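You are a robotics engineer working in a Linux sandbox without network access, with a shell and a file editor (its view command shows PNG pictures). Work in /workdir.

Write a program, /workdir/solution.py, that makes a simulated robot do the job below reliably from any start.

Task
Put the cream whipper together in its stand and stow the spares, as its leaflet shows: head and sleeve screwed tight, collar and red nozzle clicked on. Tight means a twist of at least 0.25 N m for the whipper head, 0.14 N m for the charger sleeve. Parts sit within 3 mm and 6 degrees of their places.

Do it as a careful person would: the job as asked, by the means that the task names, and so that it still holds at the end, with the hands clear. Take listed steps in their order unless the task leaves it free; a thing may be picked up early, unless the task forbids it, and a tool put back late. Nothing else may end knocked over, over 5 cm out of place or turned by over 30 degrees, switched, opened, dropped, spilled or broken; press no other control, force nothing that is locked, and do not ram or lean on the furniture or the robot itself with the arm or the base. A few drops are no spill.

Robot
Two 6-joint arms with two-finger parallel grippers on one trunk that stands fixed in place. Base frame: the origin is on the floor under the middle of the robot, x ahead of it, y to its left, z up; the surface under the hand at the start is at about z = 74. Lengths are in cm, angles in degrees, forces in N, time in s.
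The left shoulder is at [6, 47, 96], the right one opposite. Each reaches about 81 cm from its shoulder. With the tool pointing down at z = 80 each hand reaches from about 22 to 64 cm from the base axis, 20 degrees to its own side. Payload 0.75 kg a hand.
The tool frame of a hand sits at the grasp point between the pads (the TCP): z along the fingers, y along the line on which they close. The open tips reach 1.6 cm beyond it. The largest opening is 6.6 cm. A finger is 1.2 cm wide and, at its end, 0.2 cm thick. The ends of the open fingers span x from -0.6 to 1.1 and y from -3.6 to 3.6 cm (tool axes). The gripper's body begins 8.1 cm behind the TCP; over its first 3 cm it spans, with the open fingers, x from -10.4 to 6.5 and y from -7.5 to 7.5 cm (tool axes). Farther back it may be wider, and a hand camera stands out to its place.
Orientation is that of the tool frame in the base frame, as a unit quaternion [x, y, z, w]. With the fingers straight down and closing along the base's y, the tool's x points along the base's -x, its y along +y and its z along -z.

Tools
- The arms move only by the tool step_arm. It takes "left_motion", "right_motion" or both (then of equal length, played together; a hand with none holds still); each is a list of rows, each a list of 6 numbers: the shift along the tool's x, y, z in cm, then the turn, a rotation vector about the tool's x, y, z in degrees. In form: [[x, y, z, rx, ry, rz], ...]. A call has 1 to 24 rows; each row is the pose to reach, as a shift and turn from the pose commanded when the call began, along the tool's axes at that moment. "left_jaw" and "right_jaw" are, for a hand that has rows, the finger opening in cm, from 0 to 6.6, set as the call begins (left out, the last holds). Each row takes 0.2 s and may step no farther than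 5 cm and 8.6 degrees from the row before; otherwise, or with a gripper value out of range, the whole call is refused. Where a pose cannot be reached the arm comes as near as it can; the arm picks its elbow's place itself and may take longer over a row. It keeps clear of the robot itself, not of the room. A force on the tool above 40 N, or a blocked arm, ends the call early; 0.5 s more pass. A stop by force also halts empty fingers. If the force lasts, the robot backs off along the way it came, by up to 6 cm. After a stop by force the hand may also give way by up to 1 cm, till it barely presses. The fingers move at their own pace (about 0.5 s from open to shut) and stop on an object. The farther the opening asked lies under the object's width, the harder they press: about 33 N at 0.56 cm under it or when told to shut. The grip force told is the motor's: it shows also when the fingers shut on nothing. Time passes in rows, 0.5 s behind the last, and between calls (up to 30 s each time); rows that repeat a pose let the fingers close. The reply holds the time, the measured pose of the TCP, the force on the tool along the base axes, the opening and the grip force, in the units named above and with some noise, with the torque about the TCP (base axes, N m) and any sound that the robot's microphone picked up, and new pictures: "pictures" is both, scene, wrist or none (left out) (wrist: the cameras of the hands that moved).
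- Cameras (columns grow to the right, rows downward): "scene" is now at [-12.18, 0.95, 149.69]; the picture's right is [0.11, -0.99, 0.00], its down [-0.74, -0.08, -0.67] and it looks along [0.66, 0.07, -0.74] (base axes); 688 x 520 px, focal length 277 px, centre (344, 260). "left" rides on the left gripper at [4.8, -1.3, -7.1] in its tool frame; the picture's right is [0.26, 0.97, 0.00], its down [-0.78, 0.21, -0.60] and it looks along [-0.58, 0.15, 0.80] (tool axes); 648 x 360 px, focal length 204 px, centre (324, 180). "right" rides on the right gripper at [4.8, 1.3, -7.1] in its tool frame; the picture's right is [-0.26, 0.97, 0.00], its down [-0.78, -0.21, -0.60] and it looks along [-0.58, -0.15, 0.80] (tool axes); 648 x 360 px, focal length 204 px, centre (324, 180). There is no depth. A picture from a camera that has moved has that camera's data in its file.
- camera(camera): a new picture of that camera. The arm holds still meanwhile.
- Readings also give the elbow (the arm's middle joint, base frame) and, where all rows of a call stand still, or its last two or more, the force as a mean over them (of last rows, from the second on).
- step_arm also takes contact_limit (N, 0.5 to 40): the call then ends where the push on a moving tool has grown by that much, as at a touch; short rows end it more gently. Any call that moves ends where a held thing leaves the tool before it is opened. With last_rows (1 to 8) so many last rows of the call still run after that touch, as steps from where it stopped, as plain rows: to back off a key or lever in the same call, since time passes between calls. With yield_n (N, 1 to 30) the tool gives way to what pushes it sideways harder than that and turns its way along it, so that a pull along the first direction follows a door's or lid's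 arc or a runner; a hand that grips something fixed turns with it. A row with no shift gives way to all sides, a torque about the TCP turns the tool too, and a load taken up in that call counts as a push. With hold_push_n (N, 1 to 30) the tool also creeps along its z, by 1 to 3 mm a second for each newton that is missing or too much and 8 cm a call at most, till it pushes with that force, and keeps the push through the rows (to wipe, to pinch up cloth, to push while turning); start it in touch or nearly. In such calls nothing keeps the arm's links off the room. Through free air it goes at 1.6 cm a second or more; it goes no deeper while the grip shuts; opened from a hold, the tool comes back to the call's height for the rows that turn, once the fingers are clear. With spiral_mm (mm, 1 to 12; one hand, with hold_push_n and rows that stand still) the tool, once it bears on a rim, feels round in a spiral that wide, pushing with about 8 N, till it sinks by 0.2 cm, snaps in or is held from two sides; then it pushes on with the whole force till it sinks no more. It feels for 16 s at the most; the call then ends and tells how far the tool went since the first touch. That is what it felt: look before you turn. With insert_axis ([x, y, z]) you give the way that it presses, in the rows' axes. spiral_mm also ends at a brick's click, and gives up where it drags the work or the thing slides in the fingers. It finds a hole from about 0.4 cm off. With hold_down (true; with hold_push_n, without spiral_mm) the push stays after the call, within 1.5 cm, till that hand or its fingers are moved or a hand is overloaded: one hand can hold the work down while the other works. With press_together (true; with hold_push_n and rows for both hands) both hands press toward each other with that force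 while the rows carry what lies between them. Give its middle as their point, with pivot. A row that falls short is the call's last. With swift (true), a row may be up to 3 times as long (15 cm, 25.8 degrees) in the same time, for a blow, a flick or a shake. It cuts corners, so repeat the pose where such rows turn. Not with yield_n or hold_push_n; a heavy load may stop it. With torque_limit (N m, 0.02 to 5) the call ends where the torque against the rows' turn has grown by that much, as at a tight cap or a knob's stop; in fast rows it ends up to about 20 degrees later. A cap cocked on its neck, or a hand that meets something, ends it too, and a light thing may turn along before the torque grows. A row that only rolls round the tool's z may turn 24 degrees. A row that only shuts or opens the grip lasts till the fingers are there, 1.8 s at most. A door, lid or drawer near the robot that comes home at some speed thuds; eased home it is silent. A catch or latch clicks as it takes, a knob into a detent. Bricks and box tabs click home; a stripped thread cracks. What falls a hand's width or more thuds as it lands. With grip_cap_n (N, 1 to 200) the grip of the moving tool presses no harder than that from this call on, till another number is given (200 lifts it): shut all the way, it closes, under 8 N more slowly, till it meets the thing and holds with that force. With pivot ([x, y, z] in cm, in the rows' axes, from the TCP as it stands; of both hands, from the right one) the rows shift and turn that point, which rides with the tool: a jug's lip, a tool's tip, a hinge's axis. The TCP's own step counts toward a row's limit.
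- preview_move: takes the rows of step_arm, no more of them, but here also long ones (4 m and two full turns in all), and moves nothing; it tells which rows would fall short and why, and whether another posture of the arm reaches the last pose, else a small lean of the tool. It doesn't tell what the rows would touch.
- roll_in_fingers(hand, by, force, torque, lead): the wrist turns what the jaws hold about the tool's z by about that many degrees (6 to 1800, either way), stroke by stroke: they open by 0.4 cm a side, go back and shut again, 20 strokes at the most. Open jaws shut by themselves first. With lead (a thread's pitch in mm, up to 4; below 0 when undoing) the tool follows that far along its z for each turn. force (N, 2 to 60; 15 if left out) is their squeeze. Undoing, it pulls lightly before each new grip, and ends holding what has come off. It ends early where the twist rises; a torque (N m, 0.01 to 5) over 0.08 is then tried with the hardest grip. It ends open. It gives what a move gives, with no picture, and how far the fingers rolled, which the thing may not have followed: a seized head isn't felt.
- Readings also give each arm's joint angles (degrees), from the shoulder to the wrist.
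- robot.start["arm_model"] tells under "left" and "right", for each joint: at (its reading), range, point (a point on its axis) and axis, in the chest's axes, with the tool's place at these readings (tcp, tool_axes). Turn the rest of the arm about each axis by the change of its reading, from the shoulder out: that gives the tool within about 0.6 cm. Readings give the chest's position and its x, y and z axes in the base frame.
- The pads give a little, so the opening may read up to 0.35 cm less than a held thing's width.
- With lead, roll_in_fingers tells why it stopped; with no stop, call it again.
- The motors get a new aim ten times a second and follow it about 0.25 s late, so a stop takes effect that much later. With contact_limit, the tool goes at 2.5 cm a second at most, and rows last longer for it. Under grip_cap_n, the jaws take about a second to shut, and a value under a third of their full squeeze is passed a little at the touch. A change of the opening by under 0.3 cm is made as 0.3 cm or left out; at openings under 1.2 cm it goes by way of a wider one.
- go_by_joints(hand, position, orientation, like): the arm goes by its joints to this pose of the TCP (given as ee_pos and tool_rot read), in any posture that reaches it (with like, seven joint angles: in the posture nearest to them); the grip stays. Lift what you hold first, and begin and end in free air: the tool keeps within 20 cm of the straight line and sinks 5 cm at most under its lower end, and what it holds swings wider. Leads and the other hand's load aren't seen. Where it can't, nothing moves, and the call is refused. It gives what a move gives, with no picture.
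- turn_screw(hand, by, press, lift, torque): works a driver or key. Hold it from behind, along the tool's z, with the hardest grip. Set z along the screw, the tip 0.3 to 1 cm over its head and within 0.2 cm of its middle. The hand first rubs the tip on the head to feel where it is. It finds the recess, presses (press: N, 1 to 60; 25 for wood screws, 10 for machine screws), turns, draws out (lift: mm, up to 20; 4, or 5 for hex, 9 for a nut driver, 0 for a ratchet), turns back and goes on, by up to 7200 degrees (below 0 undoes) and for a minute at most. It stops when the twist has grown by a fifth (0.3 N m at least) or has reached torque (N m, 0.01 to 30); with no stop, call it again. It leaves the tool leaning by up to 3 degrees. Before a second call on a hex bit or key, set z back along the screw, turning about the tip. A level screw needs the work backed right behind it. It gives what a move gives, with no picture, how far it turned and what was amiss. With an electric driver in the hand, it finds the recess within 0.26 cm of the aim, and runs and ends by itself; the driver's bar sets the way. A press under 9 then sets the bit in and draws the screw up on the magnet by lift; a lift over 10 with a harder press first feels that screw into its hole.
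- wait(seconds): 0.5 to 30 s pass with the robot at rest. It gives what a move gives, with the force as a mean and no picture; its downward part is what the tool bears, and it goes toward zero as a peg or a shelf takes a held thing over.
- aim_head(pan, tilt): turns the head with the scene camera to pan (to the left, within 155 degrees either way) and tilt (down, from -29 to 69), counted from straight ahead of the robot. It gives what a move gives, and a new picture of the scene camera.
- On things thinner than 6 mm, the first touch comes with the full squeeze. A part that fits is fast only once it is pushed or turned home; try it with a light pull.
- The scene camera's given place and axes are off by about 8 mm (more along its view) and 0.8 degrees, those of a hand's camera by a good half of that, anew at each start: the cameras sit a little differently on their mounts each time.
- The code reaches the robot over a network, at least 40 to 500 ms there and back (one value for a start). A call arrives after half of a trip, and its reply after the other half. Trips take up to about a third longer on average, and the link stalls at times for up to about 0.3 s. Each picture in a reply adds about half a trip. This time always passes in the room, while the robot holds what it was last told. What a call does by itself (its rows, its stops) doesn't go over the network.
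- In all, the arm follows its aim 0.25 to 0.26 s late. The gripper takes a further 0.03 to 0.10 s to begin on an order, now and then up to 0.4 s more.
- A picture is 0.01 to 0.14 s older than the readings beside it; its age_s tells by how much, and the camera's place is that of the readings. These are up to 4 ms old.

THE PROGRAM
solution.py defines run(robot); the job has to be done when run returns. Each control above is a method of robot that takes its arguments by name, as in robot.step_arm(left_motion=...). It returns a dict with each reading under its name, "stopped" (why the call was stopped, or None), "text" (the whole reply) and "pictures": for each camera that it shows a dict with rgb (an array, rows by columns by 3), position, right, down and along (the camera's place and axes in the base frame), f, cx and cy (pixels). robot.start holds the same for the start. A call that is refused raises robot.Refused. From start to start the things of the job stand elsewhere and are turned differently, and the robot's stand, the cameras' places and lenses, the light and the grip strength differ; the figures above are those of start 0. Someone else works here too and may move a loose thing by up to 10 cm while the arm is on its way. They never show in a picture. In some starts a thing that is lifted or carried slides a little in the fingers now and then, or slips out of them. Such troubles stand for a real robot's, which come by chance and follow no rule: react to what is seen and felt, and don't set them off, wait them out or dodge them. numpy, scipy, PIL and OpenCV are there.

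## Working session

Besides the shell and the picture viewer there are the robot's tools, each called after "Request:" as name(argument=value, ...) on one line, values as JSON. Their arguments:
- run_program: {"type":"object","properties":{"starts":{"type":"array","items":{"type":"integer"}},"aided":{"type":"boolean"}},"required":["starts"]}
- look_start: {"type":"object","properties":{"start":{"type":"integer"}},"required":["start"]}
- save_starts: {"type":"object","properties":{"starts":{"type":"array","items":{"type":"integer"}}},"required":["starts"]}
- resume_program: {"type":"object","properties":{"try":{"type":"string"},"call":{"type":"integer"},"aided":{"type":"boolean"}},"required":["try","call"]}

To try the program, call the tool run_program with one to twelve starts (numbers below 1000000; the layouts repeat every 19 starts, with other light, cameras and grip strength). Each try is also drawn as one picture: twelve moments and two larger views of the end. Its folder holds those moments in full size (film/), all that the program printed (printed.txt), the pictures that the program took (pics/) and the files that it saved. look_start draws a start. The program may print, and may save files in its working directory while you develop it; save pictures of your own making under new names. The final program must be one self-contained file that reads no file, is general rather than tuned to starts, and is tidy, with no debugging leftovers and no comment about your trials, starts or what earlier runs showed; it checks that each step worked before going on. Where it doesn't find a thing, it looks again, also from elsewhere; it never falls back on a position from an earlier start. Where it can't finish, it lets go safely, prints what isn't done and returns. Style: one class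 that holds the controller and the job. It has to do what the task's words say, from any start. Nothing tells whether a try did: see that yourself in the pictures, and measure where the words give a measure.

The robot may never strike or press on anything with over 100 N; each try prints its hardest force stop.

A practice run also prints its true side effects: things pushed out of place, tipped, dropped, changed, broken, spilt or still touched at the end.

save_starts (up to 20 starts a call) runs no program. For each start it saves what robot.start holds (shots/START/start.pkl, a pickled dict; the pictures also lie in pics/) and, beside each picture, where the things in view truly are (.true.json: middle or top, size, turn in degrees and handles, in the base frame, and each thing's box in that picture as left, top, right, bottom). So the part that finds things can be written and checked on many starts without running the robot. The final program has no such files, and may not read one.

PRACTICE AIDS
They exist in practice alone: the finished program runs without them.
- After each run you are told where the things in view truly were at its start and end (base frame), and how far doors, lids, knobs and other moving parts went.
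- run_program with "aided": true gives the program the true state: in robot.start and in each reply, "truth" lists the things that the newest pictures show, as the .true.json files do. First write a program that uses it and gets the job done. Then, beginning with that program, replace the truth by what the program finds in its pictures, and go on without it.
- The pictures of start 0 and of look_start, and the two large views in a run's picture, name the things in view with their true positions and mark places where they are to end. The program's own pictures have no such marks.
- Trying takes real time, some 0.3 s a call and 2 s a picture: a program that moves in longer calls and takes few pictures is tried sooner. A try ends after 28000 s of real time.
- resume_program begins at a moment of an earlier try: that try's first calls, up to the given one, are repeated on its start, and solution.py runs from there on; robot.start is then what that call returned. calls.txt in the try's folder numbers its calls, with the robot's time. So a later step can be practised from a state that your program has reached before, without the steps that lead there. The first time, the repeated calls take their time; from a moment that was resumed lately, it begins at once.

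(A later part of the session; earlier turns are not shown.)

Request:
run_program(starts=[87,89,97,90,84,94], aided=true)

```text
start 87: the program ran to its end; ended at 2016 s after 874 calls; force stops 0; side effects: none; picture: runs/041_start87/film.png
truly, at the start (base frame, cm): whipper stand middle [52.2, 14.7, 76.3], turned -89.0 degrees; whipper flask middle [39.7, 9.7, 79.7], turned -128.0 degrees; neck seal middle [34.7, 25.4, 74.5], turned 36.0 degrees; valve pin middle [49.4, 0.4, 74.8], turned 86.0 degrees; white nozzle middle [32.8, 5.5, 75.1], turned 143.0 degrees; blue nozzle middle [43.4, 29.1, 75.1], turned -43.0 degrees; cream charger middle [62.1, -23.7, 77.2], turned 127.0 degrees; cream charger middle [58.2, -14.2, 77.2], turned 83.0 degrees; cream charger middle [52.3, -6.0, 77.2], turned 32.0 degrees; cream charger middle [54.1, -18.1, 77.2], turned -91.0 degrees; whipper head middle [33.7, 39.2, 76.6], turned 97.0 degrees; valve collar middle [43.6, 46.5, 75.0], turned -88.0 degrees; red nozzle middle [39.9, 18.7, 74.8], turned 158.0 degrees; charger sleeve middle [39.3, 0.5, 75.5], turned -150.0 degrees; cacao liqueur bottle middle [44.0, -26.0, 82.0], turned -90.0 degrees; charger block middle [44.0, -12.0, 76.0], turned -90.0 degrees
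truly, at the end (base frame, cm): whipper stand middle [53.1, 22.1, 76.3], turned -89.0 degrees; whipper flask middle [53.0, 28.6, 81.1], turned -53.0 degrees; white nozzle middle [50.5, 19.5, 76.5], turned -79.0 degrees; blue nozzle middle [50.6, 14.5, 76.5], turned -173.0 degrees; cream charger middle [55.8, 13.2, 78.6], turned 176.0 degrees; cream charger middle [55.7, 17.1, 78.7], turned -107.0 degrees; cream charger middle [55.7, 21.1, 78.6], turned 134.0 degrees; whipper head middle [53.3, 29.4, 88.2], turned -22.0 degrees; valve collar middle [51.4, 29.3, 89.6], turned -173.0 degrees; red nozzle middle [51.4, 29.3, 91.4], turned -152.0 degrees; charger sleeve middle [54.4, 28.1, 92.4], turned -175.0 degrees; brass jigger middle [34.0, -34.5, 77.7], turned -90.0 degrees; blue curacao bottle middle [44.0, -34.5, 82.0], turned -90.0 degrees; dust cover middle [33.0, -64.5, 77.0], turned -90.0 degrees; cacao liqueur bottle middle [44.0, -26.0, 82.0], turned -90.0 degrees; dust cover middle [33.0, -71.3, 77.0], turned -90.0 degrees
Trouble: the stand wasn't where it had been.

start 89: the program ran to its end; ended at 1980 s after 822 calls; force stops 0; side effects: none; picture: runs/041_start89/film.png
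truly, at the start (base frame, cm): whipper stand middle [51.6, 3.1, 76.3], turned -86.0 degrees; whipper flask middle [31.6, 26.3, 79.7], turned 15.0 degrees; neck seal middle [39.8, 19.6, 74.5], turned -98.0 degrees; valve pin middle [49.2, -30.2, 74.8], turned -54.0 degrees; white nozzle middle [40.9, -5.6, 75.1], turned -119.0 degrees; blue nozzle middle [34.8, 37.8, 75.1], turned -94.0 degrees; cream charger middle [42.1, 0.1, 77.2], turned -70.0 degrees; cream charger middle [28.3, -9.1, 77.2], turned 119.0 degrees; cream charger middle [32.5, -1.7, 77.2], turned -114.0 degrees; cream charger middle [44.8, -29.3, 77.2], turned 36.0 degrees; whipper head middle [50.7, 22.2, 76.6], turned 9.0 degrees; valve collar middle [39.2, 34.5, 75.0], turned -128.0 degrees; red nozzle middle [40.4, 9.8, 74.8], turned -94.0 degrees; charger sleeve middle [56.6, -15.3, 75.5], turned -23.0 degrees; cacao liqueur bottle middle [44.0, -36.0, 82.0], turned -90.0 degrees; white rum bottle middle [53.0, -36.0, 82.0], turned -90.0 degrees
truly, at the end (base frame, cm): whipper stand middle [51.6, 3.1, 76.3], turned -86.0 degrees; whipper flask middle [51.1, 9.5, 81.1], turned -59.0 degrees; white nozzle middle [49.2, 0.4, 76.5], turned -158.0 degrees; blue nozzle middle [49.5, -4.6, 76.5], turned -23.0 degrees; cream charger middle [54.5, -1.8, 78.6], turned -90.0 degrees; cream charger middle [54.3, 2.3, 78.6], turned 39.0 degrees; cream charger middle [54.8, -5.7, 78.6], turned 116.0 degrees; whipper head middle [50.6, 10.2, 88.2], turned 38.0 degrees; valve collar middle [49.8, 8.4, 89.6], turned -179.0 degrees; red nozzle middle [49.8, 8.5, 91.4], turned 160.0 degrees; charger sleeve middle [52.3, 10.4, 92.4], turned -174.0 degrees; brass jigger middle [34.0, -44.5, 77.7], turned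 -90.0 degrees; blue curacao bottle middle [44.0, -44.5, 82.0], turned -90.0 degrees; cacao liqueur bottle middle [44.0, -36.0, 82.0], turned -90.0 degrees; banana liqueur bottle middle [53.0, -44.5, 82.0], turned -90.0 degrees; white rum bottle middle [53.0, -36.0, 82.0], turned -90.0 degrees

start 97: the program ran to its end; ended at 1897 s after 870 calls; force stops 0; side effects: none; picture: runs/041_start97/film.png
truly, at the start (base frame, cm): whipper stand middle [47.6, 2.1, 76.3], turned -91.0 degrees; whipper flask middle [43.6, 18.4, 79.7], turned 176.0 degrees; neck seal middle [31.8, 11.8, 74.5], turned 49.0 degrees; valve pin middle [37.5, -16.5, 74.8], turned -154.0 degrees; white nozzle middle [44.1, -33.9, 75.1], turned 94.0 degrees; blue nozzle middle [45.5, -17.3, 75.1], turned -20.0 degrees; cream charger middle [34.4, -9.9, 77.2], turned 20.0 degrees; cream charger middle [30.0, -15.6, 77.2], turned 41.0 degrees; cream charger middle [29.0, -2.6, 77.2], turned 144.0 degrees; cream charger middle [37.2, -33.0, 77.2], turned 159.0 degrees; whipper head middle [52.5, 29.5, 76.6], turned 139.0 degrees; valve collar middle [44.1, 29.4, 75.0], turned -165.0 degrees; red nozzle middle [25.8, 24.2, 74.8], turned -109.0 degrees; charger sleeve middle [36.9, -1.7, 75.5], turned 160.0 degrees; charger block middle [39.0, -27.0, 76.0], turned -90.0 degrees; cacao liqueur bottle middle [39.0, -41.0, 82.0], turned -90.0 degrees
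truly, at the end (base frame, cm): whipper stand middle [47.6, 2.1, 76.3], turned -91.0 degrees; whipper flask middle [47.5, 8.7, 81.1], turned 85.0 degrees; white nozzle middle [45.0, -0.3, 76.5], turned -116.0 degrees; blue nozzle middle [44.9, -5.4, 76.5], turned 11.0 degrees; cream charger middle [50.1, 1.2, 78.6], turned 97.0 degrees; cream charger middle [50.1, -2.9, 78.6], turned -41.0 degrees; cream charger middle [50.1, -6.9, 78.7], turned -65.0 degrees; whipper head middle [47.2, 9.5, 88.2], turned 25.0 degrees; valve collar middle [46.0, 7.9, 89.6], turned -171.0 degrees; red nozzle middle [46.0, 7.9, 91.4], turned -163.0 degrees; charger sleeve middle [48.9, 9.3, 92.4], turned -149.0 degrees; blue curacao bottle middle [39.0, -49.5, 82.0], turned -90.0 degrees; cacao liqueur bottle middle [39.0, -41.0, 82.0], turned -90.0 degrees; brass jigger middle [29.0, -49.5, 77.7], turned -90.0 degrees; banana liqueur bottle middle [48.0, -49.5, 82.0], turned -90.0 degrees; white rum bottle middle [48.0, -41.0, 82.0], turned -90.0 degrees
Trouble: the sleeve doesn't go into its place.

start 90: the program ran to its end; ended at 1754 s after 775 calls; force stops 0; side effects: none; picture: runs/041_start90/film.png
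truly, at the start (base frame, cm): whipper stand middle [47.1, 8.6, 76.3], turned -84.0 degrees; whipper flask middle [50.2, 30.7, 79.7], turned -142.0 degrees; neck seal middle [37.2, 26.9, 74.5], turned -73.0 degrees; white nozzle middle [44.7, -15.0, 75.1], turned -9.0 degrees; blue nozzle middle [35.5, -3.1, 75.1], turned 84.0 degrees; cream charger middle [29.1, -11.8, 77.2], turned -39.0 degrees; cream charger middle [52.0, -16.2, 74.9], turned 2.0 degrees; cream charger middle [41.0, -14.8, 77.2], turned 25.0 degrees; cream charger middle [41.9, -29.7, 77.2], turned -88.0 degrees; whipper head middle [33.6, 14.3, 76.6], turned -68.0 degrees; valve collar middle [34.3, -11.6, 75.0], turned 144.0 degrees; red nozzle middle [39.3, -7.0, 74.8], turned -150.0 degrees; charger sleeve middle [52.8, -28.2, 75.5], turned 163.0 degrees; cacao liqueur bottle middle [44.0, -36.0, 82.0], turned -90.0 degrees; charger block middle [44.0, -22.0, 76.0], turned -90.0 degrees; white rum bottle middle [53.0, -36.0, 82.0], turned -90.0 degrees
truly, at the end (base frame, cm): whipper stand middle [47.1, 8.6, 76.3], turned -84.0 degrees; whipper flask middle [46.3, 15.1, 81.1], turned -29.0 degrees; white nozzle middle [44.8, 5.8, 76.5], turned -109.0 degrees; blue nozzle middle [45.3, 0.8, 76.5], turned 121.0 degrees; cream charger middle [50.7, -0.1, 78.6], turned 42.0 degrees; cream charger middle [49.8, 7.8, 78.6], turned 66.0 degrees; cream charger middle [50.2, 3.9, 78.6], turned -7.0 degrees; whipper head middle [46.2, 16.0, 88.2], turned 5.0 degrees; valve collar middle [44.6, 15.0, 89.6], turned -168.0 degrees; red nozzle middle [44.6, 15.0, 91.4], turned -123.0 degrees; charger sleeve middle [47.7, 15.2, 92.4], turned -136.0 degrees; brass jigger middle [34.0, -44.5, 77.7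], turned -90.0 degrees; blue curacao bottle middle [44.0, -44.5, 82.0], turned -90.0 degrees; cacao liqueur bottle middle [44.0, -36.0, 82.0], turned -90.0 degrees; banana liqueur bottle middle [53.0, -44.5, 82.0], turned -90.0 degrees; white rum bottle middle [53.0, -36.0, 82.0], turned -90.0 degrees

start 84: the program ran to its end; ended at 1809 s after 818 calls; force stops 0; side effects: none; picture: runs/041_start84/film.png
truly, at the start (base frame, cm): whipper stand middle [49.6, 9.8, 76.3], turned -95.0 degrees; whipper flask middle [34.1, 14.9, 79.7], turned -163.0 degrees; neck seal middle [33.7, 38.2, 74.5], turned 52.0 degrees; valve pin middle [42.3, -7.6, 74.8], turned -98.0 degrees; white nozzle middle [49.8, 29.4, 75.1], turned 138.0 degrees; blue nozzle middle [41.1, 10.2, 75.1], turned 94.0 degrees; cream charger middle [55.4, -25.3, 74.9], turned 180.0 degrees; cream charger middle [70.6, -15.9, 77.2], turned 74.0 degrees; cream charger middle [38.3, -4.0, 77.2], turned 34.0 degrees; cream charger middle [34.8, -10.5, 77.2], turned -114.0 degrees; whipper head middle [36.9, 26.7, 76.6], turned -33.0 degrees; valve collar middle [36.5, 5.0, 75.0], turned -33.0 degrees; red nozzle middle [28.9, 22.1, 74.8], turned -46.0 degrees; charger sleeve middle [49.2, -9.6, 75.5], turned 98.0 degrees; charger block middle [45.7, -20.1, 76.0], turned -86.0 degrees; cacao liqueur bottle middle [44.0, -31.0, 82.0], turned -90.0 degrees
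truly, at the end (base frame, cm): whipper stand middle [49.6, 9.8, 76.3], turned -95.0 degrees; whipper flask middle [50.2, 16.2, 81.1], turned -106.0 degrees; white nozzle middle [46.9, 7.5, 76.5], turned -71.0 degrees; blue nozzle middle [46.4, 2.6, 76.5], turned 73.0 degrees; cream charger middle [51.5, 0.6, 78.6], turned -66.0 degrees; cream charger middle [51.8, 4.6, 78.6], turned 84.0 degrees; cream charger middle [52.1, 8.6, 78.6], turned 8.0 degrees; whipper head middle [50.0, 17.1, 88.2], turned 9.0 degrees; valve collar middle [48.4, 16.0, 89.6], turned -171.0 degrees; red nozzle middle [48.5, 16.0, 91.4], turned -174.0 degrees; charger sleeve middle [51.6, 16.5, 92.4], turned -147.0 degrees; brass jigger middle [34.0, -39.5, 77.7], turned -90.0 degrees; blue curacao bottle middle [44.0, -39.5, 82.0], turned -90.0 degrees; cacao liqueur bottle middle [44.0, -31.0, 82.0], turned -90.0 degrees; dust cover middle [33.0, -69.5, 77.0], turned -90.0 degrees; banana liqueur bottle middle [53.0, -39.5, 82.0], turned -90.0 degrees

start 94: the program ran to its end; ended at 2012 s after 875 calls; force stops 0; side effects: none; picture: runs/041_start94/film.png
truly, at the start (base frame, cm): whipper stand middle [48.9, 12.3, 76.3], turned -89.0 degrees; whipper flask middle [39.2, 39.4, 79.7], turned 135.0 degrees; neck seal middle [30.0, 35.7, 74.5], turned -75.0 degrees; valve pin middle [46.5, -5.0, 74.8], turned -1.0 degrees; white nozzle middle [30.4, 23.6, 75.1], turned -138.0 degrees; blue nozzle middle [34.2, 18.8, 75.1], turned -122.0 degrees; cream charger middle [63.1, -12.7, 77.2], turned 174.0 degrees; cream charger middle [61.8, -17.2, 77.2], turned 42.0 degrees; cream charger middle [31.4, 6.1, 77.2], turned -160.0 degrees; cream charger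 middle [36.6, 0.8, 77.2], turned 157.0 degrees; whipper head middle [50.1, 41.4, 76.6], turned -140.0 degrees; valve collar middle [36.5, 8.5, 75.0], turned -3.0 degrees; red nozzle middle [33.2, -3.1, 74.8], turned 94.0 degrees; charger sleeve middle [36.7, -23.8, 75.5], turned 61.0 degrees; charger block middle [41.9, -11.2, 76.0], turned -84.0 degrees; cacao liqueur bottle middle [44.0, -31.0, 82.0], turned -90.0 degrees
truly, at the end (base frame, cm): whipper stand middle [48.9, 12.3, 76.3], turned -89.0 degrees; whipper flask middle [48.7, 18.7, 81.1], turned 94.0 degrees; white nozzle middle [46.3, 9.7, 76.5], turned 22.0 degrees; blue nozzle middle [46.5, 4.7, 76.5], turned 149.0 degrees; cream charger middle [51.7, 3.3, 78.6], turned 174.0 degrees; cream charger middle [51.6, 7.4, 78.6], turned 113.0 degrees; cream charger middle [51.5, 11.3, 78.6], turned -163.0 degrees; whipper head middle [48.6, 19.6, 88.2], turned 3.0 degrees; valve collar middle [46.9, 18.6, 89.6], turned -171.0 degrees; red nozzle middle [46.9, 18.6, 91.4], turned 90.0 degrees; charger sleeve middle [50.1, 18.8, 92.4], turned 33.0 degrees; brass jigger middle [34.0, -39.5, 77.7], turned -90.0 degrees; blue curacao bottle middle [44.0, -39.5, 82.0], turned -90.0 degrees; cacao liqueur bottle middle [44.0, -31.0, 82.0], turned -90.0 degrees; banana liqueur bottle middle [53.0, -39.5, 82.0], turned -90.0 degrees; dust cover middle [33.0, -69.5, 77.0], turned -90.0 degrees
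Trouble: the red nozzle has moved.
Trouble: the red nozzle isn't where it was.
```

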